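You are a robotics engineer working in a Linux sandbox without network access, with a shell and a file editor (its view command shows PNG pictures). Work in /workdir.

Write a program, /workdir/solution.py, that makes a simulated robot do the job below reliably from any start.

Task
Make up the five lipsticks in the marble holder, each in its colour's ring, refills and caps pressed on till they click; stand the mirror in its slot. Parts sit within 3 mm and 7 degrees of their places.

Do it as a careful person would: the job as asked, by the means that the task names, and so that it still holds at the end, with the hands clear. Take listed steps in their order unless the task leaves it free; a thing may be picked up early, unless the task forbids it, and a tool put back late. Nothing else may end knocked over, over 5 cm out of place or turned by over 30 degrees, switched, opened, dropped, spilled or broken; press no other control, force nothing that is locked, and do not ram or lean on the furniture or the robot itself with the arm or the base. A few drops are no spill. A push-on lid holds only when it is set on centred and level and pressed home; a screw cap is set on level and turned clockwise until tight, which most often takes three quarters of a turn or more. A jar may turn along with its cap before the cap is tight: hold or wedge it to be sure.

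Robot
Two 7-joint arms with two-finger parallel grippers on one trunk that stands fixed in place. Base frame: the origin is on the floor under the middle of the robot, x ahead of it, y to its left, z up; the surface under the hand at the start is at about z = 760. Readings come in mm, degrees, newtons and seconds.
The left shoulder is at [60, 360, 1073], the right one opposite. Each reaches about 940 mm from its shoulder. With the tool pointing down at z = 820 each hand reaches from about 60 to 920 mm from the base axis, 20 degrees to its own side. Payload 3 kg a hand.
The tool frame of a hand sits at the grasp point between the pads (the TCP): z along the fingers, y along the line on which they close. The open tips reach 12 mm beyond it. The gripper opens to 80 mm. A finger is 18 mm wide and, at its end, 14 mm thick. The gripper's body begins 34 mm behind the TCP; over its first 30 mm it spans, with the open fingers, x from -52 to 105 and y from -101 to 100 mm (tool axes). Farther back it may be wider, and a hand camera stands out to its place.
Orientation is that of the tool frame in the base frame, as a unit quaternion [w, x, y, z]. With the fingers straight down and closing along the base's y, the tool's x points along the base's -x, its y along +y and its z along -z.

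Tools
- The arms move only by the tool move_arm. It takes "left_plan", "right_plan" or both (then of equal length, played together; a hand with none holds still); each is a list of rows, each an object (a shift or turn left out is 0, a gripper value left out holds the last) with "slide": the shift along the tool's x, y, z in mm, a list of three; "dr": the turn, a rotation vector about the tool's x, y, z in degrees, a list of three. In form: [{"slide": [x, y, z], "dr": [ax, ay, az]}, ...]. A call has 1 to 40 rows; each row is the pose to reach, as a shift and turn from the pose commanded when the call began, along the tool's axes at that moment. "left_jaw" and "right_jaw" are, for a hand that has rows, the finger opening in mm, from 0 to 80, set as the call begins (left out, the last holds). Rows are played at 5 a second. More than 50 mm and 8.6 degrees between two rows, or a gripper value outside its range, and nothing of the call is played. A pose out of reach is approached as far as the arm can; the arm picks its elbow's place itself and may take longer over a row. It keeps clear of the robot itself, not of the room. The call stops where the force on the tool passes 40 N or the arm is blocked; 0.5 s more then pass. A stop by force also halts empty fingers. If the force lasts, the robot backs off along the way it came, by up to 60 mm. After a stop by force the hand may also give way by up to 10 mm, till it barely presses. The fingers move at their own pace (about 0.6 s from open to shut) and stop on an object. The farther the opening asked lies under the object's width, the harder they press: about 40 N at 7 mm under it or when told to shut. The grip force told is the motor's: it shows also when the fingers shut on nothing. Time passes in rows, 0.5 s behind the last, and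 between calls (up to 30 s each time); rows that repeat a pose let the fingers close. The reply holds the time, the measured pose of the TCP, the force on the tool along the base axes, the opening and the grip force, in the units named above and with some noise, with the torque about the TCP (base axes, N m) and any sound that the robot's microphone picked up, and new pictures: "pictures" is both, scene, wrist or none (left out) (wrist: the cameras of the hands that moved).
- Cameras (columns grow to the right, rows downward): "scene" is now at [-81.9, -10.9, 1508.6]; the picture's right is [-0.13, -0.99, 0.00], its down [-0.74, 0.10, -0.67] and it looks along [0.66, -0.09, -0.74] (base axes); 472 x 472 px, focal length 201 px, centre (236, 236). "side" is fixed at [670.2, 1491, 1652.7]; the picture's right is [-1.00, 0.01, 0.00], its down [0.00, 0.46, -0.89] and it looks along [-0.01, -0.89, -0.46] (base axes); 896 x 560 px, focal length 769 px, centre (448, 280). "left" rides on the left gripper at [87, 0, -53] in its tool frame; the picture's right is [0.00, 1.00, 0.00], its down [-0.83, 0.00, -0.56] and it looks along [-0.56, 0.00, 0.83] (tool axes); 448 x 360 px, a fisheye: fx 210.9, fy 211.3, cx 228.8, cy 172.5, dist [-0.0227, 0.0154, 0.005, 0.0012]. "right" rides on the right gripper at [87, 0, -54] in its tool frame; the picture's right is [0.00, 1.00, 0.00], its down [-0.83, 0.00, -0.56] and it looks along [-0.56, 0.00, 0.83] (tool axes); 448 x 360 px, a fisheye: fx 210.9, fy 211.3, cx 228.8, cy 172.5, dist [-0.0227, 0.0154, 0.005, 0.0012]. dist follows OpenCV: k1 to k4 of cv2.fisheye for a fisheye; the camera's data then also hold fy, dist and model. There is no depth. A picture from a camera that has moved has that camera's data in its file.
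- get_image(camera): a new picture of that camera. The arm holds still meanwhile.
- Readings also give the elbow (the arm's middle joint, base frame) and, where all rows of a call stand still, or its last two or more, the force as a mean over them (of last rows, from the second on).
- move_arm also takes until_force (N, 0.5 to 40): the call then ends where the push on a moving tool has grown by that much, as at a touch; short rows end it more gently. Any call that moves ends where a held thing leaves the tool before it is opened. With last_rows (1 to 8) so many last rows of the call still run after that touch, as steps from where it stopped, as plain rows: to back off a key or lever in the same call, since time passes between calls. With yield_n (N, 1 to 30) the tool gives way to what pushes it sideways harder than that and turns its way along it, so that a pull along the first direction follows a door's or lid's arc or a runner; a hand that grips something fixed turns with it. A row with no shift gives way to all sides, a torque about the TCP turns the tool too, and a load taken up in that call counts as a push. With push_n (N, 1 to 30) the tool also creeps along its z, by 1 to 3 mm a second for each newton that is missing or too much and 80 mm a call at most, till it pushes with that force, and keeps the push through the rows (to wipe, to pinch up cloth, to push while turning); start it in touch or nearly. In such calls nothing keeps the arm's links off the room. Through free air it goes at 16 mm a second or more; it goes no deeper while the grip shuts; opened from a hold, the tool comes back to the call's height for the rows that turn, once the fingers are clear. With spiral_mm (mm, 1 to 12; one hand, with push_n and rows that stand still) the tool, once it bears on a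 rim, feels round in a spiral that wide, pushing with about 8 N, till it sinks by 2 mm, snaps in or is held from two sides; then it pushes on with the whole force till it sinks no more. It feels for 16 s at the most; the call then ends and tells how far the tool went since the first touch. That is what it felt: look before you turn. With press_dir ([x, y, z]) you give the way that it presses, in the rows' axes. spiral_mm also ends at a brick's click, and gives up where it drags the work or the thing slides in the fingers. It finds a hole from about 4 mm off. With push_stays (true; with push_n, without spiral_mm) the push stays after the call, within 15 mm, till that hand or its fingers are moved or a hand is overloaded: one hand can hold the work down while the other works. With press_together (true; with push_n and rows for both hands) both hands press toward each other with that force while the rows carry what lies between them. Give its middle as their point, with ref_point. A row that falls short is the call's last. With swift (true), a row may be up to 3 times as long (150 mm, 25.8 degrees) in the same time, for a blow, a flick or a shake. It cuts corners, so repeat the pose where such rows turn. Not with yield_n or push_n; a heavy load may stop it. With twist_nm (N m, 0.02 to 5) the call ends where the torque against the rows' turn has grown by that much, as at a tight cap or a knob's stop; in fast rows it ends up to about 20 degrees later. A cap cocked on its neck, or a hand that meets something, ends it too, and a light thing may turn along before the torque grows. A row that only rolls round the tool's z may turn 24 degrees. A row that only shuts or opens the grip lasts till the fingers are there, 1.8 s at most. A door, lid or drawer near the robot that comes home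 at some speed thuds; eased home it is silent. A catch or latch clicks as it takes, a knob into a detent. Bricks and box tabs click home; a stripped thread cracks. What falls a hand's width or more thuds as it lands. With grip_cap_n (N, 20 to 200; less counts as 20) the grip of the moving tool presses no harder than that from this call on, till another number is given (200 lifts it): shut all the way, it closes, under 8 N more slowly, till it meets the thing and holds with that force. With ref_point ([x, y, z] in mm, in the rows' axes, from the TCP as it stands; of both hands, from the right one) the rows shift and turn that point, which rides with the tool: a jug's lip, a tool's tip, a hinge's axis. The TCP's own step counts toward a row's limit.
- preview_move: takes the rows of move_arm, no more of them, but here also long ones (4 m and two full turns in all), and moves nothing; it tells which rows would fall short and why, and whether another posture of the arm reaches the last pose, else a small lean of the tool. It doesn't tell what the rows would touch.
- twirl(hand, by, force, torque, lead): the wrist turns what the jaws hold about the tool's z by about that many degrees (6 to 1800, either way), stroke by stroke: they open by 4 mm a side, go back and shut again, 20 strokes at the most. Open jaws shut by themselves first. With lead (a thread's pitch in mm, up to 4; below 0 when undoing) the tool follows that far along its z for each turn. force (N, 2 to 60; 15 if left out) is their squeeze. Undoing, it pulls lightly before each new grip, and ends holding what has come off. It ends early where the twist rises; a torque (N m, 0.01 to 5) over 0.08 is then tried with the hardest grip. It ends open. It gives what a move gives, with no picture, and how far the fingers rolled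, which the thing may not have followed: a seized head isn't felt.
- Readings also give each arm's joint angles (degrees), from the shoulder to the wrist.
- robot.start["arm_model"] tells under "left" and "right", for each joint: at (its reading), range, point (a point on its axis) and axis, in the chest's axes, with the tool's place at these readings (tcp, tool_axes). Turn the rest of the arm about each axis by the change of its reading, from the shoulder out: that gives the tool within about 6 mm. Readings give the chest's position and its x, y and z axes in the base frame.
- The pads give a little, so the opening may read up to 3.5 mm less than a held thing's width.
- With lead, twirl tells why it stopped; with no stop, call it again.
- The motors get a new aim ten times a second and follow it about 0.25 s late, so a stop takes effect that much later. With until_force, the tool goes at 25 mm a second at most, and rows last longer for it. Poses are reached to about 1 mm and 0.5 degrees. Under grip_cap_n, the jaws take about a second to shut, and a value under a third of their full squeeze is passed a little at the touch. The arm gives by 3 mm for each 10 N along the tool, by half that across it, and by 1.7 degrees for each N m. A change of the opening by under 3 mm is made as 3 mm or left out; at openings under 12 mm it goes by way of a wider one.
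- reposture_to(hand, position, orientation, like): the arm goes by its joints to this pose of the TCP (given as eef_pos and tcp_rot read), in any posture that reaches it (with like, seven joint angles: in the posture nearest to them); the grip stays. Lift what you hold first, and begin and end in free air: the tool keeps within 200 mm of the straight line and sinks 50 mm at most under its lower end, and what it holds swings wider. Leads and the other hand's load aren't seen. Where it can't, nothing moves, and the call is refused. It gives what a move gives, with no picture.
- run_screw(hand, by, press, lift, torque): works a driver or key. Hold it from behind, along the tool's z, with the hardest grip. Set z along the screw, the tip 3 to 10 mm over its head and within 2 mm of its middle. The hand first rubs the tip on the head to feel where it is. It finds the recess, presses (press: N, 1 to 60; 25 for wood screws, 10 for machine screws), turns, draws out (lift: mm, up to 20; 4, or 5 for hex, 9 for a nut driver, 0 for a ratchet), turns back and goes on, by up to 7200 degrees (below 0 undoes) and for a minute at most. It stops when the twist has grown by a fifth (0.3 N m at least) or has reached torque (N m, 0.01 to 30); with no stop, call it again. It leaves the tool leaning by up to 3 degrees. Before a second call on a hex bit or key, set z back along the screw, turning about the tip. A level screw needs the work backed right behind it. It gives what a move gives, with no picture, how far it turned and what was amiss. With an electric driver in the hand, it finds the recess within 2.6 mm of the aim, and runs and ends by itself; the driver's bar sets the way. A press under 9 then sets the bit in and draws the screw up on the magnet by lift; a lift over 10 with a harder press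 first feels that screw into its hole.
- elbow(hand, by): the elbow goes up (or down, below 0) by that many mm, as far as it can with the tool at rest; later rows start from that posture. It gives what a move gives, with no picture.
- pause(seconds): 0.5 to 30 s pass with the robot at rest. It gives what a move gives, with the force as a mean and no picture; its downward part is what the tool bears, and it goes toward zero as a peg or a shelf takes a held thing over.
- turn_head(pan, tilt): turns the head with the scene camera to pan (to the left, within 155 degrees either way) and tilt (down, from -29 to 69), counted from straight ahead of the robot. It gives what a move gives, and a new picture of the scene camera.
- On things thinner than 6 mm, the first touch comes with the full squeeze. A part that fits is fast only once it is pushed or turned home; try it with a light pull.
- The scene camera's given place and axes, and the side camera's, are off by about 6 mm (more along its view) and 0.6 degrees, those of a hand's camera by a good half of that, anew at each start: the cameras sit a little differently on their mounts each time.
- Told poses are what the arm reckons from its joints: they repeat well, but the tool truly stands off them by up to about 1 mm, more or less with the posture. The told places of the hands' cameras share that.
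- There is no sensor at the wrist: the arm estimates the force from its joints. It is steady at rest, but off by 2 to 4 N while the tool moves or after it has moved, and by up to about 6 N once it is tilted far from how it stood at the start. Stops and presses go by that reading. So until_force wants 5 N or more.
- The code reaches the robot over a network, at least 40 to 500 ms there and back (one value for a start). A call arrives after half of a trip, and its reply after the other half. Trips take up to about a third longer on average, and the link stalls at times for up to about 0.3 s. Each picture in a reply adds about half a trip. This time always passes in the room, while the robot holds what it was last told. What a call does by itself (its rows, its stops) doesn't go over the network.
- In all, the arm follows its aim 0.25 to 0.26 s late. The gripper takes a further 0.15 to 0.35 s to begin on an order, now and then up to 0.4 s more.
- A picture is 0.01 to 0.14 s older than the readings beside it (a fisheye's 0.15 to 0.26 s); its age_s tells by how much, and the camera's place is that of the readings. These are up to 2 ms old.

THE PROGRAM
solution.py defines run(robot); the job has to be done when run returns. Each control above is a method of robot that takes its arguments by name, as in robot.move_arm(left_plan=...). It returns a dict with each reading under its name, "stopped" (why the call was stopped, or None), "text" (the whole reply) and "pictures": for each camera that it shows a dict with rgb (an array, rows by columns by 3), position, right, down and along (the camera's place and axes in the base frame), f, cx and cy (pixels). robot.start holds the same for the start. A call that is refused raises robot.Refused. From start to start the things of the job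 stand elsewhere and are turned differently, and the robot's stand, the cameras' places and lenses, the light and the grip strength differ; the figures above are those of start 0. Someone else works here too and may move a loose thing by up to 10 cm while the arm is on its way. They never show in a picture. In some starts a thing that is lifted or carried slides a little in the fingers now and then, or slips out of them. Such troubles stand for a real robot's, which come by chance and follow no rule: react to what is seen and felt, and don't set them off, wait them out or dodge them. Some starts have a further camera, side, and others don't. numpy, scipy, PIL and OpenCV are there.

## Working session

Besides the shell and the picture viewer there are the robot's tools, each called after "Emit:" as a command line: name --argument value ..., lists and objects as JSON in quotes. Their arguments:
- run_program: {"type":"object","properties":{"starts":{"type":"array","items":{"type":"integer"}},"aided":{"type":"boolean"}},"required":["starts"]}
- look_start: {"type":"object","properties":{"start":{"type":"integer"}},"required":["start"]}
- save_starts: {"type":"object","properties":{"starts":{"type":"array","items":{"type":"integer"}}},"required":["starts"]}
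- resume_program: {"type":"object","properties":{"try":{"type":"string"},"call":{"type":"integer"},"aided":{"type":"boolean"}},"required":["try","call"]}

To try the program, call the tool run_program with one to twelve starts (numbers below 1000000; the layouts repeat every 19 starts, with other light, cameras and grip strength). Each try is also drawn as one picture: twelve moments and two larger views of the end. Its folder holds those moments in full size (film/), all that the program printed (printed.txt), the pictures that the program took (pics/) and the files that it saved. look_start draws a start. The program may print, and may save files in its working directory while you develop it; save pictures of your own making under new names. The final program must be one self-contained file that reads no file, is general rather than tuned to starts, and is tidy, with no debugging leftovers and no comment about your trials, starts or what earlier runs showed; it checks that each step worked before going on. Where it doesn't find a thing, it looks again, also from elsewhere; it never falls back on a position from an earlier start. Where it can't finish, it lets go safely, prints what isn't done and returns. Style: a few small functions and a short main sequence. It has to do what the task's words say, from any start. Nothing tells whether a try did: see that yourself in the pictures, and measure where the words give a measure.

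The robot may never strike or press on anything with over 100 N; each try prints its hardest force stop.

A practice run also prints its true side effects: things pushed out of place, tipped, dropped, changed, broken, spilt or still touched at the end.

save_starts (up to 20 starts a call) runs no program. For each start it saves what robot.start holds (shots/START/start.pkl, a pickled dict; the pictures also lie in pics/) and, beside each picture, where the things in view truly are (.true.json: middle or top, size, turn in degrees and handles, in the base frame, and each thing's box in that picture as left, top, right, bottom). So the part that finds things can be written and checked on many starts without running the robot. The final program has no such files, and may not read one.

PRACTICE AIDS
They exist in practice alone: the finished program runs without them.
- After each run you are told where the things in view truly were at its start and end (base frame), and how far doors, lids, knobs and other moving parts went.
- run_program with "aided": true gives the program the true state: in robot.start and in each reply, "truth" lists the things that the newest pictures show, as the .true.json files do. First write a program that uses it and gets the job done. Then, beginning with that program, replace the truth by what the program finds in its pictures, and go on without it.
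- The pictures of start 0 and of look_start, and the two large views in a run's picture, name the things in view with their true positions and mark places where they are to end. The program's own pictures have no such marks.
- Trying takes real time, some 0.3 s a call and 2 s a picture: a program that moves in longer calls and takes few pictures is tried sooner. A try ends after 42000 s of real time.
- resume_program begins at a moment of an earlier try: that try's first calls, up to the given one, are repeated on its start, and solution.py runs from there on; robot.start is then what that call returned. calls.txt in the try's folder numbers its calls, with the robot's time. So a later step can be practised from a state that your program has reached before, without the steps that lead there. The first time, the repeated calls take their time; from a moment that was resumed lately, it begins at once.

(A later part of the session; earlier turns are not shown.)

```bash
cd /workdir && cat src/e_scene.py src/f_arm.py
```

```text
# ---------------------------------------------------------------- the scene

HOLDER_HALF = np.array([117.5, 42.5])
VOXEL = 4.0
PLOT = grid(np.arange(160, 1000, VOXEL), np.arange(-800, 720, VOXEL), [0])[:, :, 0]
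LEVELS = np.arange(TABLE + 3, 1100, 2 * VOXEL)
FAR, LOW_THINGS = 15.0, 19.0


def floor_masks(view, trays):
    """Three maps: the valid pixels, those that show the table, a tray or a known thing, and those that may show a shadow too."""
    def blur(image, width):
        return cv2.GaussianBlur(image.astype(np.float32), (0, 0), width)
    rays = view.eye.rays @ view.axes
    spots = view.origin + rays * (TABLE - view.origin[2]) / np.minimum(rays[..., 2:], -0.05)
    known = np.any([view.free == 0] + [depth_in(tray, spots) > -5 for tray in trays], 0)
    off = np.linalg.norm(blur(view.chroma, 1) - WOOD, axis=-1)
    wood = (off < 0.08) & (view.valid > 0)
    light = view.light - np.median(view.light[wood])
    wood &= light > -0.4
    # Wood gets redder in the shade; what is both redder and lighter than the wood around it is something else.
    rosy = blur(view.chroma[..., 0] + 0.12 * light, 1.2)
    for _ in range(2):
        wood &= rosy < blur(rosy * wood, 25) / (blur(wood, 25) + 1e-6) + 0.045
    shade = (off < 0.14) & (light > -0.95) & (light < -0.1)
    return np.dstack([view.valid, view.valid * (known | wood), view.valid * (known | wood | shade)])


def flatness(views, cells):
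    """How well the views agree on a pattern at the table's height, up to 1."""
    blur, spots, total, energy, weights = ndimage.gaussian_filter, at_level(cells, TABLE + 3), 0, 0, 0
    for view in views:
        weight, light = ndimage.minimum_filter(view.sample(view.free, spots), 3), view.sample(blur(view.light, 0.8), spots)
        detail = light - blur(light * weight, 2.5) / (blur(weight, 2.5) + 1e-6)
        total, energy, weights = total + weight * detail, energy + weight * detail ** 2, weights + weight
    shared = blur((total ** 2 - energy) / np.maximum(weights - 1, 1), 2.2)
    return (weights > 2.5) * shared / (blur(energy, 2.2) + 0.003 * weights + 1e-6)


def clutter_heights(views, cells, trays):
    """How high unknown things may reach over each cell: up to where the views see the floor past them."""
    masks = [floor_masks(view, trays) for view in views]
    seen, free, shaded = np.moveaxis([sum(view.sample(mask, at_level(cells, z)) for view, mask in zip(views, masks))
                                      for z in LEVELS[LEVELS < 1040]], -1, 0)
    solid, height = free < 0.4 + 0.12 * seen, LEVELS[:len(seen), None, None] - TABLE
    rooted = ndimage.binary_opening(solid & (np.cumsum(~solid, 0) <= 2) & (seen > 0.5), np.ones((2, 2, 2)))
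    rooted = np.max(rooted * height, 0) * rooted[0]
    # Tall things may overhang within their footprint, and of mirror-like things only the top shows.
    nearby = ndimage.grey_dilation(ndimage.grey_opening(rooted, 3), (5, 21))
    tops = ndimage.binary_opening(solid & (seen > 3.5) & (height < 100), np.ones((1, 3, 3)))
    tops = np.max(tops * height, 0) * (ndimage.maximum_filter(rooted, 21) < 200)
    heights = np.where(nearby > 130, np.maximum(np.minimum(nearby, 4 * rooted), tops),
                       np.maximum(rooted, tops) * (flatness(views, cells) < 0.42))
    low = (shaded[:2].sum(0) < 0.45 * seen[:2].sum(0)) & (seen[0] > 1.5)
    return np.maximum(ndimage.grey_opening(heights, 5), LOW_THINGS * low)


def gaps_around(tops):
    """At each level and cell, the distance from things with these tops (below nil: within them)."""
    def across(mask):
        return VOXEL * cv2.distanceTransform(mask.astype(np.uint8), cv2.DIST_L2, cv2.DIST_MASK_PRECISE).clip(0, 99)
    outside = np.array([across(tops < z) for z in LEVELS])
    drops = (LEVELS - LEVELS[0]).astype(np.float32)[:, None, None]
    return np.array([np.hypot(outside[:i + 1], drops[i::-1]).min(0)
                     - np.minimum(across(tops >= z), 2 * VOXEL * (1 + np.maximum(tops - z, 0) // (2 * VOXEL)))
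                     for i, z in enumerate(LEVELS)], np.float32)


class Scene:
    """What is known of the things on the table."""

    def __init__(self):
        self.holder = self.middle = self.mirror = None
        self.trays, self.stands = {}, {}
        self.parts, self.tried, self.surveys, self.refusals = [], [], 0, 0
        # Parts in the holder and those that clicked there, each as kind and colour.
        self.placed, self.clicked, self.mirror_placed = [], [], False
        self.heights, self.clutter = np.zeros(PLOT.shape[:2]), np.full((len(LEVELS), *PLOT.shape[:2]), FAR, np.float32)

    def side_of(self, point):
        return "left" if point[1] > self.middle[1] else "right"

    def in_holder(self, point):
        return depth_in(self.holder, at_height(point, 0), HOLDER_HALF) > 0

    def due(self, kind):
        """The colours whose lipsticks need a part of this kind next."""
        return [colour for colour in COLOURS if sum(name[1] == colour for name in self.placed) == list(PROFILES).index(kind)]

    def unclicked(self, kind):
        """The colours whose lipsticks end in a part of this kind that isn't pressed home."""
        return [colour for name, colour in self.placed if name == kind != "case" and (kind, colour) not in self.clicked]

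    def tries_at(self, part):
        """The tool's axes in the earlier tries at a part where it is now."""
        return [axes for spot, axes in self.tried if np.linalg.norm(spot - part.centre) < 8]

    def seat(self, kind, colour):
        """The part as it is to sit in the holder."""
        ring = place(self.holder, RINGS)[list(COLOURS).index(colour)]
        return Part(kind, colour, at_height(ring, SEATS[kind] + PROFILES[kind][-1][1] / 2), UP)

    def slot(self):
        """The mirror's pose in the holder."""
        return np.array([*place(self.holder, [[0, SLOT_ROW, 0]])[0, :2], self.holder[2], HOLE_FLOOR, 0])

    def hide_fixtures(self, views):
        """Leave the holder, what sits in it and the mirror out of these views."""
        for view in views:
            view.free = view.valid.copy()
            hide(view, place(self.holder, grid([-112, 112], [-32, 12], [HOLDER_TOP]).reshape(-1, 3)))
            if self.mirror is not None:
                hide(view, mirror_outline(self.mirror))
        for kind, colour in self.placed:
            hide_part(views, self.seat(kind, colour), 2)

    def map_clutter(self, views, sign):
        """Renew the map of all other things on one side of the table."""
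        for view in views:
            hide(view, place(self.holder, grid(*[[-h - 2, h + 2] for h in HOLDER_HALF], [TABLE, HOLDER_TOP]).reshape(-1, 3)))
        for part in self.parts:
            hide_part(views, part, 3)
        side = sign * (PLOT[0, :, 1] - self.middle[1]) > 0
        self.heights[:, side] = clutter_heights(views, PLOT[:, side], self.trays.values())
        self.heights *= np.all([depth_in(tray, PLOT) < -6 for tray in self.trays.values()], 0)
        self.heights *= PLOT[..., 0] > min(tray[0] for tray in self.trays.values()) - TRAY_HALF[0] - 45
        self.heights *= depth_in(self.holder, PLOT, HOLDER_HALF) < -12
        self.clutter = gaps_around(TABLE + np.where(self.heights > 150, 285, self.heights))

    def clutter_gap(self, points):
        index = (points - PLOT[0, 0] - LEVELS[0] * UP) / [VOXEL, VOXEL, 2 * VOXEL]
        return ndimage.map_coordinates(self.clutter, np.moveaxis(index[..., [2, 0, 1]], -1, 0), order=1, mode="nearest")

    def blocks(self):
        """The upright fixtures: pose, half sizes, corner radius and top of each."""
        yield self.holder, HOLDER_HALF, 0, HOLDER_TOP
        for side, tray in self.trays.items():
            yield from ((at_height(spot, 0), (9, 9), 9, STAND_TOP) for spot in place(tray, self.stands[side]))
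        if self.mirror is not None:
            yield self.mirror, (MIRROR_HALF, 2.5), 0, self.mirror[3] + MIRROR_HEIGHT
            yield self.mirror, (45, 9), 0, MIRROR_STAND_TOP

    def without(self, part):
        scene = copy.copy(self)
        scene.parts = [other for other in self.parts if other is not part]
        return scene

    def gap(self, points):
        """The distance of these points from the nearest known thing above the floor, up to FAR."""
        flat = points.reshape(-1, 3)
        gaps = np.full(len(flat), FAR)

        def add(centre, reach, top, gap):
            near = np.flatnonzero(flat[:, 2] < top + FAR)
            near = near[np.hypot(*(flat[near, :2] - centre[:2]).T) < reach + FAR]
            gaps[near] = np.minimum(gaps[near], gap(flat[near]))
        for tray in self.trays.values():
            add(tray, 154, TRAY_RIM, lambda p: beyond(np.maximum(-depth_in(tray, p, corner=0), depth_in(tray, p) - 4), p[:, 2] - TRAY_RIM))
        for pose, half, corner, top in self.blocks():
            add(pose, np.hypot(*half), top, lambda p: beyond(-depth_in(pose, p, half, corner), p[:, 2] - top))
        for part in self.parts + [self.seat(*name) for name in self.placed]:
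            add(part.centre, 30, part.centre[2] + half_height(part.kind, part.axis[2]), part.gap)
        return gaps.reshape(points.shape[:-1])

    def identify(self, kind):
        """The loose parts of one kind, by the colour that each must have."""
        colours = [colour for colour in COLOURS if (kind, colour) not in self.placed]
        parts = [part for part in self.parts if part.kind == kind]

        def misfit(part, colour):
            hue = (bearing(part.chroma) - bearing(COLOURS[colour])) / 9
            purity = np.log(max(part.chroma[0], 0.01) / (COLOURS[colour][0] + 0.04)) / 0.16
            doubt = max(1 - part.quality / (0.4 if abs(part.axis[2]) > 0.9 else 0.6), 0)
            return hue ** 2 + purity ** 2 + 25 * doubt
        cost = [[misfit(part, colour) for part in parts] + [18] * 5 for colour in colours]
        found = {colours[i]: parts[j] for i, j in zip(*linear_sum_assignment(cost)) if j < len(parts)}
        for colour, part in found.items():
            part.colour = colour
        return found


# ---------------------------------------------------------------- the arms

TOOL = (np.zeros(3), np.eye(3))
NEAREST, REACH = 255.0, 760.0  # how near to the shoulder and how far from it the wrist moves with ease


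def attitude(yaw, lean=(0, 0)):
    """The tool's axes: fingers down but leaning toward the base's x and y; at yaw 0 the camera is on the robot's side."""
    return turn([lean[1], -lean[0], 0]) @ turn([0, 0, yaw]) @ np.diag([-1.0, 1, -1])


def lean_of(direction):
    return unit(direction[:2]) * np.degrees(np.arctan2(np.hypot(*direction[:2]), -direction[2]))


def yaw_and_lean(axes):
    lean = lean_of(axes[:, 2])
    return -bearing(attitude(0, lean).T @ axes[:, 0]), lean


def angle_between(axes, other):
    return np.degrees(Rotation.from_matrix(axes.T @ other).magnitude())


class Arm:
    """One arm, moved along straight lines, with its wrist camera and what it holds (in the tool frame)."""

    def __init__(self, robot, side):
        self.robot, self.side, self.sign = robot, side, 1 if side == "left" else -1
        self.shoulder = np.array([60, 360 * self.sign, 1073.0])
        self.eye, self.held, self.has_mirror, self.clicked = Eye(), None, False, False
        self.offset = np.zeros(3)  # by how much parts went in beside the aim, in the tool frame
        self.read(robot.start)

    def call(self, control, **arguments):
        try:
            return getattr(self.robot, control)(**arguments)
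        except self.robot.Refused as refusal:
            raise Trouble(f"{control} was refused: {refusal}") from refusal

    def read(self, reply):
        w, x, y, z = reply[f"{self.side}_tcp_rot"]
        self.reply, self.angles = reply, reply[f"{self.side}_joint angles"]
        self.opening, self.grip = reply[f"{self.side}_opening"], reply[f"{self.side}_finger_force"]
        self.position = np.array(reply[f"{self.side}_eef_pos"], float)
        self.axes = Rotation.from_quat([x, y, z, w]).as_matrix()
        self.force = np.array(reply.get(f"{self.side}_mean force", reply[f"{self.side}_contact_force"]), float)
        self.clicked |= "snap" in str(reply.get("heard"))

    @property
    def pose(self):
        return self.position, self.axes

    @property
    def load(self):
        """The held part in the base frame."""
        return self.held.carried(TOOL, self.pose)

    def centred(self, part):
        """A part in the tool frame, once the fingers have shut on it."""
        held = part.carried(self.pose, TOOL)
        axis = held.axis * ([0, 1, 0] if self.opening > 2 * part.radius + 14 else [1, 0, 1])
        return replace(held, centre=held.centre * [1, 0, 1], axis=unit(axis))

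    def wrist_turn(self, position, yaw):
        """The yaw in the middle of the wrist's range at a position, and how far this yaw is from it."""
        middle = bearing(position - self.shoulder) - 45 * self.sign
        return middle, (yaw - middle + 180) % 360 - 180

    def overreach(self, positions, axes):
        """How far the wrist would be beyond easy reach in these poses."""
        return np.linalg.norm(positions - 210 * axes[..., 2] - self.shoulder, axis=-1) - REACH

    def cramp(self, positions, axes):
        """How far the wrist would be too near to the shoulder in these poses, or on its way up from them."""
        x, y, z = (positions - 210 * axes[..., 2] - self.shoulder).T
        return NEAREST - np.hypot(np.hypot(x, y) - 88, np.maximum(z, 0))

    def outward(self, position):
        return unit(at_level(position - self.shoulder, 0))

    def within_reach(self, position, axes):
        return position + (max(self.cramp(position, axes), 0) - max(self.overreach(position, axes), 0)) * self.outward(position)

    def lift_elbow(self):
        if abs(self.angles[2]) > 25 and self.angles[1] > 15:
            self.read(self.call("elbow", hand=self.side, by=200))

    @property
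    def twisted(self):
        return abs(self.angles[2]) > 40

    def reposture(self, position, axes):
        """Go by the joints to a pose high in free air, with the arm in its usual posture."""
        x, y, z, w = Rotation.from_matrix(axes).as_quat()
        swing, yaw = bearing(position - self.shoulder), sum(self.wrist_turn(position, yaw_and_lean(axes)[0]))
        with contextlib.suppress(Trouble):
            self.read(self.call("reposture_to", hand=self.side, position=list(position), orientation=[w, x, y, z],
                                like=[-self.sign * swing, -25, 0, 140, 0, 65, self.sign * (yaw - swing)]))

    def untwist(self, position, axes):
        if self.twisted and not (self.held or self.has_mirror):
            self.reposture(position, axes)

    def path(self, start, end, step):
        """Poses from one pose to another that keep off the shoulder and turn the wrist the way that its range allows."""
        (yaw0, lean0), (yaw1, lean1) = yaw_and_lean(start[1]), yaw_and_lean(end[1])
        yaw0, yaw1 = sum(self.wrist_turn(start[0], yaw0)), sum(self.wrist_turn(end[0], yaw1))
        if abs((yaw1 - yaw0 + 180) % 360 - 180) < 8:
            yaw1 = yaw0 + (yaw1 - yaw0 + 180) % 360 - 180
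        turned = np.hypot(yaw1 - yaw0, np.linalg.norm(lean1 - lean0))
        count = int(np.ceil(max(np.linalg.norm(end[0] - start[0]) / step, turned / 8, 1)))
        poses = [(start[0] + t * (end[0] - start[0]), attitude(yaw0 + t * (yaw1 - yaw0), lean0 + t * (lean1 - lean0)))
                 for t in np.arange(1, count + 1) / count]
        allowed = max(self.cramp(*start), self.cramp(*end), 0)
        return [(position + max(self.cramp(position, axes) - allowed, 0) * self.outward(position), axes) for position, axes in poses]

    def plan(self, poses):
        return {f"{self.side}_plan": [{"slide": list(self.axes.T @ (position - self.position)),
                                       "dr": list(Rotation.from_matrix(self.axes.T @ axes).as_rotvec(degrees=True))}
                                      for position, axes in poses]}

    def move(self, position=None, axes=None, step=35, hold=0, jaw=None, **options):
        """Go straight to a pose. True if nothing stopped the hand."""
        end = (self.position if position is None else np.array(position, float), self.axes if axes is None else axes)
        poses = self.path(self.pose, end, step) + [end] * hold
        if jaw is not None:
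            options[f"{self.side}_jaw"] = float(np.clip(jaw, 0, 80))
        for first in range(0, len(poses), 40):
            self.read(self.call("move_arm", **self.plan(poses[first:first + 40]), **options))
            if self.reply["stopped"]:
                return False
        return True

    def go(self, position=None, axes=None, **options):
        """Move through free air, and make sure that the hand got there."""
        position, axes = self.position if position is None else position, self.axes if axes is None else axes
        for _ in range(2):
            if not self.move(position, axes, **options):
                raise Trouble(f"the {self.side} hand was stopped: {self.reply['stopped']}")
            if np.linalg.norm(self.position - position) < 6 and angle_between(self.axes, axes) < 3:
                return
        raise Trouble(f"the {self.side} hand fell short")

    def shift(self, vector, step=35, **options):
        return self.move(self.position + vector, step=step, **options)

    def set_jaw(self, opening):
        if not self.move(hold=4, jaw=opening):
            self.move(hold=4, jaw=opening)

    def grips(self, least, most):
        return self.grip > 8 and least < self.opening < most

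    def reaches(self, *poses):
        """Whether the arm can go through these poses from where it is."""
        stops = [self.pose, *poses]
        path = [pose for a, b in zip(stops, stops[1:]) for pose in self.path(a, b, 45)[::-3][::-1]]
        return "every row is in reach" in self.call("preview_move", **self.plan(path))["text"]

    def view(self):
        view = View(self.reply["pictures"][self.side], self.eye, self.opening)
        if self.held:
            hide_part([view], self.load, 3)
        return view

    def look(self, position=None, axes=None, jaw=None):
        self.go(position, axes, hold=2, jaw=jaw, pictures="wrist")
        return self.view()
```

```bash
cd /workdir && cat src/g_plan.py
```

```text
# ---------------------------------------------------------------- planning

def mirrored(points):
    return np.vstack([points, np.multiply(points, [1, -1, 1])])


# The hand's outline in the tool frame; a finger's y counts from its pad.
FINGER = np.vstack([grid([-9, -4.5, 0, 4.5, 9], [0, 3.5, 7, 10.5, 14], [12]).reshape(-1, 3),
                    grid([-9, 9], [0, 7], [5, -2, -9, -17, -25]).reshape(-1, 3),
                    [(x, y, z) for x in (-9, 0, 9) for y, z in ((14, 6), (14, -1), (14, -8), (21, -16), (28, -25))]])
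BODY = np.vstack([[(k * x, y, z) for x, z in ((0, -35), (7.5, -35), (15, -35), (19, -45), (23, -55), (30, -75))
                   for k in (-1, 1) if x or k > 0 for y in np.linspace(-101, 101, 27)],
                  grid([-52, -44, -36, -28], [-16, -8, 0, 8, 16], [-44]).reshape(-1, 3),
                  [(x, y, z) for x, z in ((40, -76), (50, -74), (57, -71), (63, -68), (69, -64), (75, -60), (84, -54), (93, -48),
                                          (99, -57), (105, -66), (96, -86), (-52, -64), (-52, -84)) for y in (-14, -7, 0, 7, 14)],
                  grid([-25, 25], [-101, 101], [-100]).reshape(-1, 3),
                  np.vstack([52 * CIRCLE[::3] - z * UP for z in range(107, 300, 30)])])
WRIST = np.vstack([68 * CIRCLE[::3] + z * UP for z in (-45, 0, 45)])
PAD = grid([-9, 9], [0], [-8, 12]).reshape(-1, 3)
TIP = grid([-9, 9], [0, 14], [12]).reshape(-1, 3)
# The stretch of each part that takes a grip, and the height that parts the giving fingers from the taking ones.
GRIPS = {"case": (0, 30, 20), "refill": (9, 28, 18), "cap": (0, 54, 28)}
SKEWS = {"case": 35, "refill": 22, "cap": 50}  # how far from square the fingers may shut on a part just to move it
GOOD, FAIR, POOR, WORST = -3.0, -4.5, -8.0, -14.0


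@dataclass
class Plan:
    """What an arm is to do with a part: take it to go 'in', be 'passed' on or be 'moved', or have it 'pushed'."""
    arm: Arm
    part: Part
    use: str
    score: float
    position: np.ndarray = None
    axes: np.ndarray = None
    opening: float = 0.0
    row: np.ndarray = None
    stroke: np.ndarray = None


def in_base(positions, axes, local):
    return positions[..., None, :] + local @ np.swapaxes(axes, -1, -2)


def fingers(openings):
    return mirrored(FINGER) + np.multiply.outer(openings, mirrored(0 * FINGER + [0, 0.5, 0]))


def body_room(scene, arm, positions, axes):
    """For each pose, the room left around the gripper's body, its camera and the wrist."""
    points = in_base(positions, axes, BODY)
    joint = positions - 210 * axes[..., 2]
    wrist = (joint + 88 * unit(at_level(arm.shoulder - joint, 0)))[..., None, :] + WRIST
    known = np.minimum(scene.gap(points), points[..., 2] - TRAY_FLOOR)
    unknown = scene.clutter_gap(np.concatenate([points, wrist], -2)).min(-1) - 2
    return np.minimum(known.min(-1) - 0.3 * np.maximum(2 - known, 0).sum(-1), unknown) - 3


def finger_room(scene, positions, axes, openings):
    points = in_base(positions, axes, fingers(openings))
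    floor = points[..., 2] - floor_at(scene.trays.values(), positions)[..., None]
    return np.minimum.reduce([scene.gap(points), scene.clutter_gap(points), floor + 0.7]).min(-1)


def risk(room):
    return 4 * np.exp(-np.maximum(room, 0)) + 8 * np.maximum(-room, 0)


def grasp_poses(part, rows):
    """Tool poses for rows of: spin about the part's axis, pitch from along it, height on it, offset across it, skew."""
    first = unit(np.cross(part.axis, [0, 1, 0] if abs(part.axis[2]) > 0.9 else UP))
    spun = np.column_stack([first, np.cross(part.axis, first), part.axis]) @ turn(rows[:, :1] * UP)
    axes = spun @ turn(rows[:, 1:2] * [0, 1, 0]) @ attitude(0) @ turn(rows[:, 4:5] * UP)
    return part.point(rows[:, 2]) + rows[:, 3:4] * spun[..., 0], axes


def width_between(part, positions, axes):
    """The opening at which the pads first touch the part."""
    skin = np.vstack([np.linspace(*np.split(rims, 2), 9).reshape(-1, 3) for rims in outline(part, 0)])
    local = (skin - positions[:, None]) @ axes
    return 2 * np.maximum((abs(local[..., 1]) * ramp(abs(local[..., 0]), 16, 11)).max(-1), part.radius)


def reaching_pitch(scene, arm, part):
    """The slant in the fingers that a part needs for this arm to reach its place with the hand leaning."""
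    return np.clip(0.35 * arm.overreach(scene.seat(part.kind, part.colour).centre + 60 * UP, attitude(0)), 0, 20)


def posture_score(scene, arm, part, positions, axes):
    """How well these poses at a part suit the arm; those that failed there before count less."""
    lean = np.degrees(np.arccos(np.clip(-axes[:, 2, 2], -1, 1)))
    twist = abs(arm.wrist_turn(part.centre, bearing(-axes[..., 0].T))[1])
    excess = [lean - 32, twist + 0.8 * lean - 150, arm.overreach(positions, axes) / 10, arm.cramp(positions, axes) / 10]
    repeats = sum(np.einsum("nij,ij->n", axes, other) > 2.94 for other in scene.tries_at(part))
    return -(lean / 25) ** 2 - (twist / 170) ** 4 - 2.5 * repeats - 2 * np.maximum(excess, 0).sum(0)


def grip_score(scene, arm, part, use, rows):
    """How good these grips are in free air."""
    positions, axes = grasp_poses(part, rows)
    low, high, split = GRIPS[part.kind]
    line = (part.point(np.arange(low + 0.5, high)) - positions[:, None]) @ axes
    bite = ramp(np.minimum(9 - abs(line[..., 0]), 10 - abs(line[..., 2] - 2)), -2, 4).sum(-1)
    pad = (in_base(positions, axes, PAD) - part.point(0)) @ part.axis
    skew = np.degrees(np.arcsin(np.minimum(abs(axes[..., 1] @ part.axis), 1)))
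    if part.kind != "refill":
        skew = np.minimum(skew, 30 + 2 * (90 - skew))  # from end to end
    lowest = in_base(positions, axes, mirrored(TIP + [0, part.radius, 0]))[..., 2].min(-1)
    excess = [10 * (1.5 - bite), skew - SKEWS[part.kind], floor_at(scene.trays.values(), part.centre) - lowest,
              abs(line[..., 1].mean(-1)) - (0 if part.kind == "refill" else 6) - 3]
    if use == "in":
        excess += [abs(rows[:, 1]) - 24, 5 * (abs(rows[:, 3]) - 0.5), 5 * (split - pad.min(-1)), 5 * (5 - bite),
                   reaching_pitch(scene, arm, part) - abs(rows[:, 1])]
    if use == "passed":
        excess += [rows[:, 1] + 88, -160 - rows[:, 1], 5 * (pad.max(-1) - split + 1), 5 * (3.5 - bite)]
    return posture_score(scene, arm, part, positions, axes) + 1.5 * np.log(np.clip(bite, 0.1, 12) / 12) \
        - (skew / SKEWS[part.kind]) ** 2 - 2 * np.maximum(excess, 0).sum(0)


def room_score(scene, arm, part, positions, axes, play):
    """How clear of other things the hand stays as it comes to these grips, with some play a side, and shuts."""
    others, width = scene.without(part), width_between(part, positions, axes)
    opening = np.minimum(width + 2 * np.clip(play, 1, 6), 80)
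    near = np.minimum.reduce([finger_room(others, positions, axes, width)] +
                             [finger_room(others, positions - back * axes[..., 2], axes, opening) for back in (0, 8, 18)])
    wide = np.minimum(*(body_room(scene, arm, positions - back * axes[..., 2], axes) for back in (0, 20)))
    score = -risk(near / 1.3) - risk(wide / 4) - risk((opening - width) / 2.6) - 0.01 * abs(width + 2 * play - opening)
    if scene.tries_at(part):  # what stood in the way may be larger than it looks
        score -= 4 * np.exp(-np.maximum(scene.clutter_gap(in_base(positions, axes, BODY)).min(-1), 0) / 14)
    return score


def plan_grasp(scene, arm, part, use, like=None):
    """The best grasp of a part for a use, or the best one near an earlier grasp."""
    def score(rows):
        rows = rows * free
        return grip_score(scene, arm, part, use, rows) + room_score(scene, arm, part, *grasp_poses(part, rows), rows[:, 5])
    pitch, offset = {"in": ((-24, 24), 0.5), "passed": ((-160, -88), 14), "moved": ((-180, 180), 14)}[use]
    free = np.array([1, 1, 1, 1, use == "moved", 1])
    rows = free * np.random.default_rng(0).uniform([0, pitch[0], -5, -offset, -95, 1.5],
                                                   [360, pitch[1], part.length + 5, offset, 95, 5], (120000, 6))
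    axes = grasp_poses(part, rows)[1]
    alike = np.einsum("nij,ij->n", axes, like.axes) > 2.8 if like else True
    rows = rows[np.argsort(~((axes[:, 2, 2] < -0.82) & alike), kind="stable")[:600 if like else 10000]]
    rows = rows[np.argsort(grip_score(scene, arm, part, use, rows) < -7, kind="stable")[:700 if use == "moved" else 300]]
    starts = [*rows[np.argsort(-score(rows))[:4]], *([like.row] if like else [])]
    row, best = max((refine(score, start, [5, 4, 2, min(offset, 1.5), 5, 0.7], 10, 20) for start in starts), key=lambda fit: fit[1])
    positions, axes = grasp_poses(part, free * row[None])
    opening = width_between(part, positions, axes)[0] + 2 * np.clip(row[5], 1, 6)
    return Plan(arm, part, use, best, positions[0], axes[0], opening, free * row)


def ease(scene, arm, part):
    """What a lying part's place costs a plain grasp across its middle; nil for a good place."""
    spot = part.point(np.mean(GRIPS[part.kind][:2]))
    leans = [along * part.axis + across * np.cross(UP, part.axis) for along in (-25, 0, 25) for across in (-12, 0, 12)]
    leans += [lean + 0.3 * max(arm.cramp(spot, attitude(0, lean)) + 8, 0) * -arm.outward(spot) for lean in leans[1::3]]
    axes = np.array([attitude(bearing(part.axis) + flip, lean) for flip in (0, 180) for lean in leans])
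    positions = spot - 9 * axes[..., 2]
    lowest = in_base(positions, axes, mirrored(TIP + [0, part.radius + 4, 0]))[..., 2].min(-1)
    lifts = np.maximum(floor_at(scene.trays.values(), spot) + 2 - lowest, 0)
    positions += np.outer(lifts, UP)
    scores = posture_score(scene, arm, part, positions, axes) + room_score(scene, arm, part, positions, axes, 4)
    return min((scores - 0.4 * lifts).max() + 1.5, 0)


def push_poses(part, way, rows):
    """Tool poses and openings for a push with the leading edge of one fingertip.

    The rows hold two leans, the yaw, the edge's place above the axis, behind and beside the part,
    and the opening, whose sign tells the finger.
    """
    sliding = abs(way @ part.axis) > 0.5
    middle, extent = (part.centre, part.length / 2) if sliding else (part.point(np.mean(GRIPS[part.kind][:2])), part.radius)
    axes = turn(rows[:, :3] * [1, 1, 0]) @ turn(rows[:, 2:3] * UP) @ attitude(0)
    openings = np.clip(abs(rows[:, 6]), 0, 80)
    corners = (TIP + np.multiply.outer(openings, [[0, 0.5, 0]])) * np.where(rows[:, 6:, None] < 0, [1, -1, 1], 1)
    corners = corners @ np.swapaxes(axes, 1, 2)
    lead = corners @ way - (corners @ way).max(1, keepdims=True)
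    weights = np.exp(lead / 2)[..., None]
    edges = (corners * weights).sum(1) / weights.sum(1)
    edges += np.outer((corners @ way).max(1) - edges @ way, way)
    spots = middle + rows[:, 3:4] * UP - (extent + rows[:, 4:5]) * way + rows[:, 5:6] * np.cross(UP, way)
    return spots - edges, axes, openings


def push_score(scene, arm, part, way, length, rows):
    positions, axes, openings = push_poses(part, way, rows)
    others, sliding = scene.without(part), abs(way @ part.axis) > 0.5
    stops = [positions + t * way for t in np.linspace(0, length + 3, 2 + int(length / 14))]
    near = np.minimum.reduce([finger_room(others, stop, axes, openings) for stop in stops]
                             + [part.gap(in_base(positions + z * UP, axes, fingers(openings))).min(-1) for z in (0, 5, 10)])
    wide = np.minimum.reduce([body_room(scene, arm, stop, axes) for stop in stops[::-2] + stops[:1]])
    skew = np.sin(2 * np.radians(rows[:, 2] - bearing(way))) ** 2
    excess = [rows[:, 3] - (0.25 if sliding else 0.6) * part.radius, abs(rows[:, 5]) - 0.2 * part.radius, 1 - rows[:, 4]]
    return posture_score(scene, arm, part, positions, axes) - risk(near / 1.3) - risk(wide / 4) \
        - 1.5 * np.maximum(excess, 0).sum(0) - 0.05 * rows[:, 4] - (1.2 if sliding else 0.5) * skew


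def plan_stroke(scene, arm, part, way, length):
    """The best way to push a lying part so far."""
    def score(rows):
        return push_score(scene, arm, part, way, length, rows)
    rows = np.random.default_rng(0).uniform([-30, -30, 0, 0, 3, 0, -95], [30, 30, 360, 4, 6, 0, 95], (2000, 7))
    rows[:, :2] *= np.linspace(0, 1, len(rows))[:, None] ** 0.3
    positions, axes, _ = push_poses(part, way, rows)
    rough = posture_score(scene, arm, part, positions, axes)
    for position, keep in ((positions, 500), (positions + length * way, 200)):
        best = np.argsort(-rough)[:3 * keep]
        rough[best] -= risk(body_room(scene, arm, position[best], axes[best]) / 6) - 99
    rows = rows[np.argsort(-rough)[:200]]
    row, best = max((refine(score, start, [5, 5, 8, 1.2, 1, 1, 10], 10, 20) for start in rows[np.argsort(-score(rows))[:4]]),
                    key=lambda fit: fit[1])
    positions, axes, openings = push_poses(part, way, row[None])
    return Plan(arm, part, "pushed", best, positions[0], axes[0], openings[0], row, (length + row[4]) * way)


def free_pushes(scene, part, ways):
    """Each push along these ways that runs the part into nothing and not toward the table's edge."""
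    def room(points):
        return np.minimum(others.gap(points), scene.clutter_gap(points) + 2).min()
    others, points = scene.without(part), np.vstack(outline(part, 0))
    front = min(np.mean([tray[0] for tray in scene.trays.values()]) - TRAY_HALF[0] - 28, part.centre[0] - 10)
    for way in ways:
        for length in (8, 13, 20, 30, 42, 56, 72, 90):
            swept = points + np.multiply.outer(np.arange(3, length + 4, 3), way)[:, None]
            if room(swept) < min(room(points), 0.5) - 1.5 or part.centre[0] + length * (way[0] - 0.15) < front:
                break
            yield way, length, replace(part, centre=part.centre + length * way)


def plan_push(scene, arm, part, ways):
    """The best push that brings a lying part to where it can be grasped."""
    best = Plan(arm, part, "pushed", -np.inf)
    options = [(ease(scene.without(part), arm, moved) - length / 80, way, length)
               for way, length, moved in free_pushes(scene, part, ways)]
    for way in ways:
        after, _, length = max((o for o in options if o[1] is way), key=lambda o: o[0], default=(-np.inf, way, 0))
        if after > max(best.score, POOR):
            plan = plan_stroke(scene, arm, part, way, length)
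            best = max(best, replace(plan, score=plan.score + after), key=lambda plan: plan.score)
    return best


def plan_pushes(scene, arm, part):
    """The best push along or across a lying part's axis, or the first of two if one won't do."""
    ways = list(heading(bearing(part.axis) + np.array([90, 270, 0, 180, 20, -20, 160, 200])))
    best, spent = plan_push(scene, arm, part, ways), None
    for way, length, moved in free_pushes(scene, part, ways):
        if best.score < FAIR and way is not spent:
            first = plan_stroke(scene, arm, part, way, length)
            if first.score < max(best.score, 2 * POOR):
                spent = way
            else:
                second = plan_push(scene.without(part), arm, moved, [w for w in ways[:4] if abs(w @ way) < 0.5])
                best = max(best, replace(first, score=first.score + min(second.score + 1, 0) - length / 80), key=lambda plan: plan.score)
    return best


def plan_clearing(scene, arms, part, neighbour):
    """Move a neighbour out of a part's way."""
    plan = plan_grasp(scene, arms[scene.side_of(neighbour.centre)], neighbour, "moved")
    after = plan_grasp(scene.without(neighbour), arms[scene.side_of(part.centre)], part, "moved").score
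    return replace(plan, score=plan.score + np.clip(after + 2.5, -4, 0))


def plan_seating(scene, arm, held):
    """The hand's pose that has a part, held like this, in its place in the holder."""
    yaws = np.arange(-180, 180, 5.0)
    axes = np.array([attitude(yaw) for yaw in yaws]) @ turn([0, np.degrees(np.arctan2(held.axis[0], -held.axis[2])), 0])
    positions = scene.seat(held.kind, held.colour).centre - axes @ held.centre
    askew = abs((yaws - scene.holder[2] + 90) % 180 - 90)
    twist = abs(arm.wrist_turn(positions[0], yaws)[1])
    cost = askew / 20 + np.maximum(askew - 45, 0) + twist / 100 + np.maximum(twist - 130, 0) \
        + np.maximum(arm.overreach(positions + 60 * UP, axes), 0) / 5
    return positions[cost.argmin()], axes[cost.argmin()]


def plan_rest(scene, arm):
    """The hand's pose that sets the held part down on a tray, clear of all and good to take from there."""
    held, tray, rng = arm.held, scene.trays[arm.side], np.random.default_rng(0)
    pitch = np.degrees(np.arctan2(held.axis[0], -held.axis[2]))
    lean = turn([0, (pitch + 45) % 90 - 45, 0])
    options = []
    for x, y, yaw in rng.uniform([-60, -90, -180], [60, 90, 180], (250, 3)):
        axes = attitude(yaw) @ lean
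        axis = axes @ held.axis
        part = replace(held, centre=place(tray, [[x, y, TRAY_FLOOR + half_height(held.kind, axis[2])]])[0], axis=axis)
        position = part.centre - axes @ held.centre
        room = min(scene.gap(np.vstack(outline(part, 10))).min(), body_room(scene, arm, position, axes),
                   finger_room(scene, position + 3 * UP, axes, arm.opening + 12))
        twist = max(abs(arm.wrist_turn(position, a)[1]) for a in (yaw, yaw if abs(axis[2]) > 0.7 else bearing(axis)))
        apart = min([np.linalg.norm(other.centre - part.centre) for other in scene.parts] + [80])
        options.append((min(room, 4) - max(twist - 120, arm.overreach(position, axes), arm.cramp(position, axes) + 15, 0) + apart / 30 - np.hypot(x, y) / 100,
                        part, position, axes))
    options = sorted(options, key=lambda o: -o[0])[:8]
    use = "in" if options[0][1].axis[2] > 0.9 else "passed"
    return max(options, key=lambda o: o[0] + plan_grasp(scene, arm, o[1], use).score)[2:]


def mirror_grasp(arm, mirror):
    foot, grip = on_mirror(mirror, np.outer([0, MIRROR_GRIP], UP))
    yaw = min(mirror[2] + np.array([0, 180]), key=lambda yaw: abs(arm.wrist_turn(grip, yaw)[1]))
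    return grip, attitude(yaw, lean_of(foot - grip))


def options(scene, arms, parts):
    """Plans for these parts, in rounds from the most to the least direct."""
    jobs = [(arms[scene.side_of(part.centre)], part) for part in parts]
    yield (plan_grasp(scene, arm, part, "in" if part.axis[2] > 0.9 else "passed") for arm, part in jobs)
    yield (plan_grasp(scene, arm, part, "moved") for arm, part in jobs)
    yield (plan_clearing(scene, arms, part, other) for part in parts for other in scene.parts
           if other is not part and np.linalg.norm(other.centre - part.centre) < 70)
    yield (plan_pushes(scene, arm, part) for arm, part in jobs if abs(part.axis[2]) < 0.7)


def choose(scene, arms, kind):
    """The plan for the next part of a kind: the first that is good, else the best of the first round with a fair one."""
    parts = [part for colour, part in scene.identify(kind).items() if colour in scene.due(kind)]
    if not parts:
        raise Trouble(f"no {kind} shows")
    best = None
    for plans in options(scene, arms, sorted(parts, key=lambda part: len(scene.tries_at(part)))):
        for plan in plans:
            dbg('  option', str(plan.part), plan.use, plan.score)
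            if plan.score > GOOD:
                return plan
            best = plan if best is None or plan.score > best.score else best
        if best.score > FAIR:
            break
    return best
```

```bash
cd /workdir && cat src/h_survey.py
```

```text
# ---------------------------------------------------------------- getting about and looking

TRANSIT, HIGH = 920.0, 1080.0
LOOKOUTS = [(540, 0, 1040), (430, 100, 1080), (650, 60, 1080)]
# Views as a shift from the holder (y toward the arm's side), a height and a yaw.
RING_VIEWS = [(0, 0, 990, 0), (0, 0, 890, 30), (0, 0, 890, -50), (0, 0, 890, -130)]
TRAY_VIEWS = [(60, 150, 980, -170), (60, 330, 1040, -170), (20, 270, 1000, -90), (70, 250, 980, 0),
              (70, 430, 1070, 0), (-40, 330, 1040, 0), (-40, 150, 980, 0), (0, 0, 990, 0)]


def clear_height(scene, arm, poses, least):
    """The lowest height at which the hand stays well clear of other things in all these poses."""
    positions, axes = (np.array(column) for column in zip(*poses))
    for z in np.arange(least, HIGH, 20):
        tips = in_base(at_level(positions, z), axes, mirrored(grid([0], [0, 50], [12, 45]).reshape(-1, 3)))
        room = min(scene.clutter_gap(tips).min() - 5, scene.gap(tips + 15 * UP).min())
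        if min(body_room(scene, arm, at_level(positions, z), axes).min(), room) > 9:
            return z
    return HIGH


def travel(scene, arm, position, axes, **options):
    """Go up, across and down to a pose, or to the lowest clear place above it."""
    position = at_height(position, clear_height(scene, arm, [(position, axes)], position[2]) + 30 * arm.has_mirror)
    way = [arm.pose, *arm.path(arm.pose, (position, axes), 25)]
    near = np.linalg.norm((position - arm.position)[:2]) < 15 and angle_between(arm.axes, axes) < 10
    across = np.linalg.norm((position - arm.position)[:2]) > 40 or arm.held or arm.has_mirror
    z = 0 if near else clear_height(scene, arm, way, TRANSIT if across else 900) + 30 * arm.has_mirror
    if arm.position[2] < z - 5:
        arm.go(at_height(arm.position, z))
    if position[2] < z - 5:
        arm.go(at_height(position, z), axes)
    arm.go(position, axes, **options)


def look_from(scene, arm, position, axes):
    travel(scene, arm, arm.within_reach(position, axes), axes, jaw=None if arm.held or arm.has_mirror else 80, hold=2, pictures="wrist")
    return arm.view()


def park(scene, arm):
    """Take the hand out of the other one's way, and untwist the arm there."""
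    spot = np.array([min(scene.middle[0], 600) - 20, arm.sign * max(arm.sign * scene.middle[1] + 330, 300), HIGH])
    if np.linalg.norm(arm.position - spot) > 50:
        travel(scene, arm, spot, attitude(-90 * arm.sign))
    arm.untwist(spot + 40 * UP, attitude(-90 * arm.sign))


def tour(scene, arm, stops):
    poses = [(at_height(scene.middle, z) + [x, arm.sign * y, 0], attitude(arm.sign * yaw)) for x, y, z, yaw in stops]
    return [arm.look(arm.within_reach(position, axes), axes) for position, axes in poses]


def find_holder(scene, arm):
    """Search for the holder from above."""
    views = []
    for spot in LOOKOUTS:
        arm.go(at_height(arm.position, max(arm.position[2], 1040)))
        views.append(arm.look(np.multiply(spot, [1, arm.sign, 1.0]), attitude(0)))
        holder, score = search_holder(views)
        dbg('search holder', holder, score)
        if score > 0.5:
            scene.holder = holder
            return
    raise Trouble("the holder doesn't show")


def calibrate_eye(scene, arm):
    """Learn how the arm's camera sits and how it sees white."""
    views = tour(scene, arm, RING_VIEWS)
    holder, misfit = calibrate(arm.eye, views, scene.holder)
    dbg('calibrated', holder, misfit, arm.eye.mount)
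    if misfit > 0.5:
        raise Trouble(f"the {arm.side} camera can't be calibrated")
    arm.eye.white = marble_white(views[1:], holder)
    scene.holder, _ = calibrate(arm.eye, [View(view.picture, arm.eye, 80) for view in views], holder)


def survey(scene, arm, reach=130):
    """Find the tray on the arm's side, the parts within reach of its rim, the mirror and all else; each time from new places."""
    shift = np.random.default_rng(scene.surveys).uniform([-20, -25, 0, -12], [20, 0, 15, 12]) * (arm.side in scene.trays)
    scene.surveys += 1
    arm.go(at_height(arm.position, max(arm.position[2], 980)), jaw=80)
    views = tour(scene, arm, TRAY_VIEWS + shift)
    arm.go(at_height(arm.position, 1040))
    park(scene, arm)
    cells = grid(np.arange(250, 900, CELL), scene.middle[1] + np.sort(arm.sign * np.arange(0, 620, CELL)), [0])[:, :, 0]
    tray, score = search_tray(views, cells)
    dbg('tray', tray, score)
    if score < 0.3:
        raise Trouble(f"the {arm.side} tray doesn't show")
    scene.trays[arm.side] = tray
    for mirror, score in sorted(search_mirror(views, cells, TRAY_FLOOR), key=lambda fit: fit[1]):
        if score > (0.17 if depth_in(tray, at_height(mirror, 0)) > 0 else 0.34):
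            dbg('mirror', mirror, score)
            scene.mirror = mirror
    scene.hide_fixtures(views)
    scene.parts = [part for part in scene.parts if scene.side_of(part.centre) != arm.side]
    scene.parts += find_parts(views, cells, depth_in(tray, cells) > -reach, [tray])
    scene.stands[arm.side] = search_stands(views, tray)
    scene.map_clutter(views, arm.sign)
    for p in scene.parts:
        if scene.side_of(p.centre) == arm.side: dbg('   ', str(p), p.centre, p.axis, p.quality, p.chroma)


def look_twice(scene, arm, position, axes):
    """Two views of what lies under a pose: one with the hand turned aside, the last one from the pose itself."""
    yaw = yaw_and_lean(axes)[0]
    aside = yaw - 80 * np.sign(arm.wrist_turn(position, yaw)[1] + 1e-6)
    return [look_from(scene, arm, at_height(position, max(position[2], 900)), attitude(aside)),
            look_from(scene, arm, position, axes)]


def sight_part(scene, views, part):
    """Renew the pose of a loose part from close views. True if they show it."""
    scene.hide_fixtures(views)
    for other in scene.parts:
        if other is not part:
            hide_part(views, other)
    rough = Patch(views, part.colour, part.centre, 2.0, 42).fit_resting(part, scene.trays.values(), 3)
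    patch = Patch(views, part.colour, rough.centre, 1.1)
    found = patch.fit(rough, scene.trays.values())
    paint, gold, around = patch.shares(found)
    dbg('sight', str(part), found.centre, found.axis, 'moved', found.centre - part.centre, 'q', part.quality, paint, gold, found.quality)
    # From close above, an upright wall may mirror the tray, so that little but the gold shows.
    if found.quality > 0.28 or (found.axis[2] > 0.9 and paint + gold - 2 * around > 0.35):
        part.centre, part.axis = found.centre, found.axis
        return True
    return False


def sight_holder(scene, arm, look):
    """Renew the holder's pose from the views that look takes, and search for it where they miss it. Gives the views."""
    for _ in range(3):
        views = look()
        for name in scene.placed:
            hide_part(views, scene.seat(*name), 1.5)
        holder, score = fit_holder(views, scene.holder)
        dbg('holder', holder, holder - scene.holder, score)
        if score > 0.45:
            scene.holder = holder
            return views
        find_holder(scene, arm)
    raise Trouble("the holder doesn't show clearly")


def aim_at_holder(scene, arm, goal):
    """Bring the hand over the pose that goal gives for the holder, and give that pose as it is seen from there."""
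    def look():
        position, axes = goal()
        return look_twice(scene, arm, at_height(position, TRANSIT), axes)
    sight_holder(scene, arm, look)
    return goal()


def read_holder(scene, arm):
    """The parts that stand in the holder, as kind and colour, from a view across its row."""
    def look():
        yaw = scene.holder[2] % 180 - 90
        return [look_from(scene, arm, at_height(scene.holder, TRANSIT) - 30 * heading(yaw), attitude(yaw))]
    if arm.twisted:
        park(scene, arm)
    view, = sight_holder(scene, arm, look)
    note('read', arm, holder=scene.holder, placed=list(scene.placed))
    return [(kind, colour) for colour, ring in zip(COLOURS, place(scene.holder, RINGS))
            for kind in list(PROFILES)[:parts_in_ring(view, colour, ring)]]


def sight_held(arm):
    """Renew the pose of the held part, which may have slid, from the hand's last picture."""
    part, view = arm.load, View(arm.reply["pictures"][arm.side], arm.eye, arm.opening)
    patch = Patch([view], part.colour, part.centre, 0.9, least=0)
    found = patch.fit_free(part, np.array([part.axis, arm.axes[:, 1]]), np.zeros((0, 3)))
    dbg('held', arm.held.centre, arm.held.axis, 'slid', (found.centre - part.centre) @ arm.axes, found.quality)
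    note('held', arm)
    if found.quality < 0.25:
        raise Trouble(f"the {part} doesn't show in the fingers")
    arm.held.centre = arm.held.centre + ((found.centre - part.centre) @ part.axis) * arm.held.axis


def sight_mirror(scene, arm):
    """Renew the mirror's place from close views. Gives its pose, which has a roll where it sits on one corner."""
    foot = HOLE_FLOOR if scene.in_holder(scene.mirror) else TRAY_FLOOR
    position, axes = mirror_grasp(arm, scene.mirror)
    views = look_twice(scene, arm, at_height(position, TRANSIT), axes)
    cells = at_height(position, 0) + grid(*[np.arange(-130, 131, CELL)] * 2, [0])[:, :, 0]
    upright, score = max(search_mirror(views, cells, foot), key=lambda fit: fit[1])
    crooked, other = fit_crooked(views, scene.mirror)
    dbg('mirror', upright, upright - scene.mirror, score, crooked, other)
    note('mirror', arm, mirror=upright)
    if max(score, other) < 0.3:
        raise Trouble("the mirror isn't where it was")
    mirror = crooked if other > 1.2 * score else upright
    scene.mirror = np.array([*mirror[:3], foot, 0])
    return mirror


def sight_held_mirror(arm, drop):
    """How far the held mirror is off the middle along the tool's x, from the corner that hangs this low under the camera."""
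    view, spots = arm.view(), np.arange(20, 60, 0.25)
    gold = view.sample(view.looks("gold"), in_base(*arm.pose, grid(spots, [-1, 0, 1], [drop])[:, :, 0])).max(1)
    slide = spots[np.cumsum(gold - 0.5).argmax()] + 0.7 - MIRROR_HALF
    dbg('hang', drop, 'slide', slide)
    note('heldmirror', arm, drop=drop)
    return slide
```

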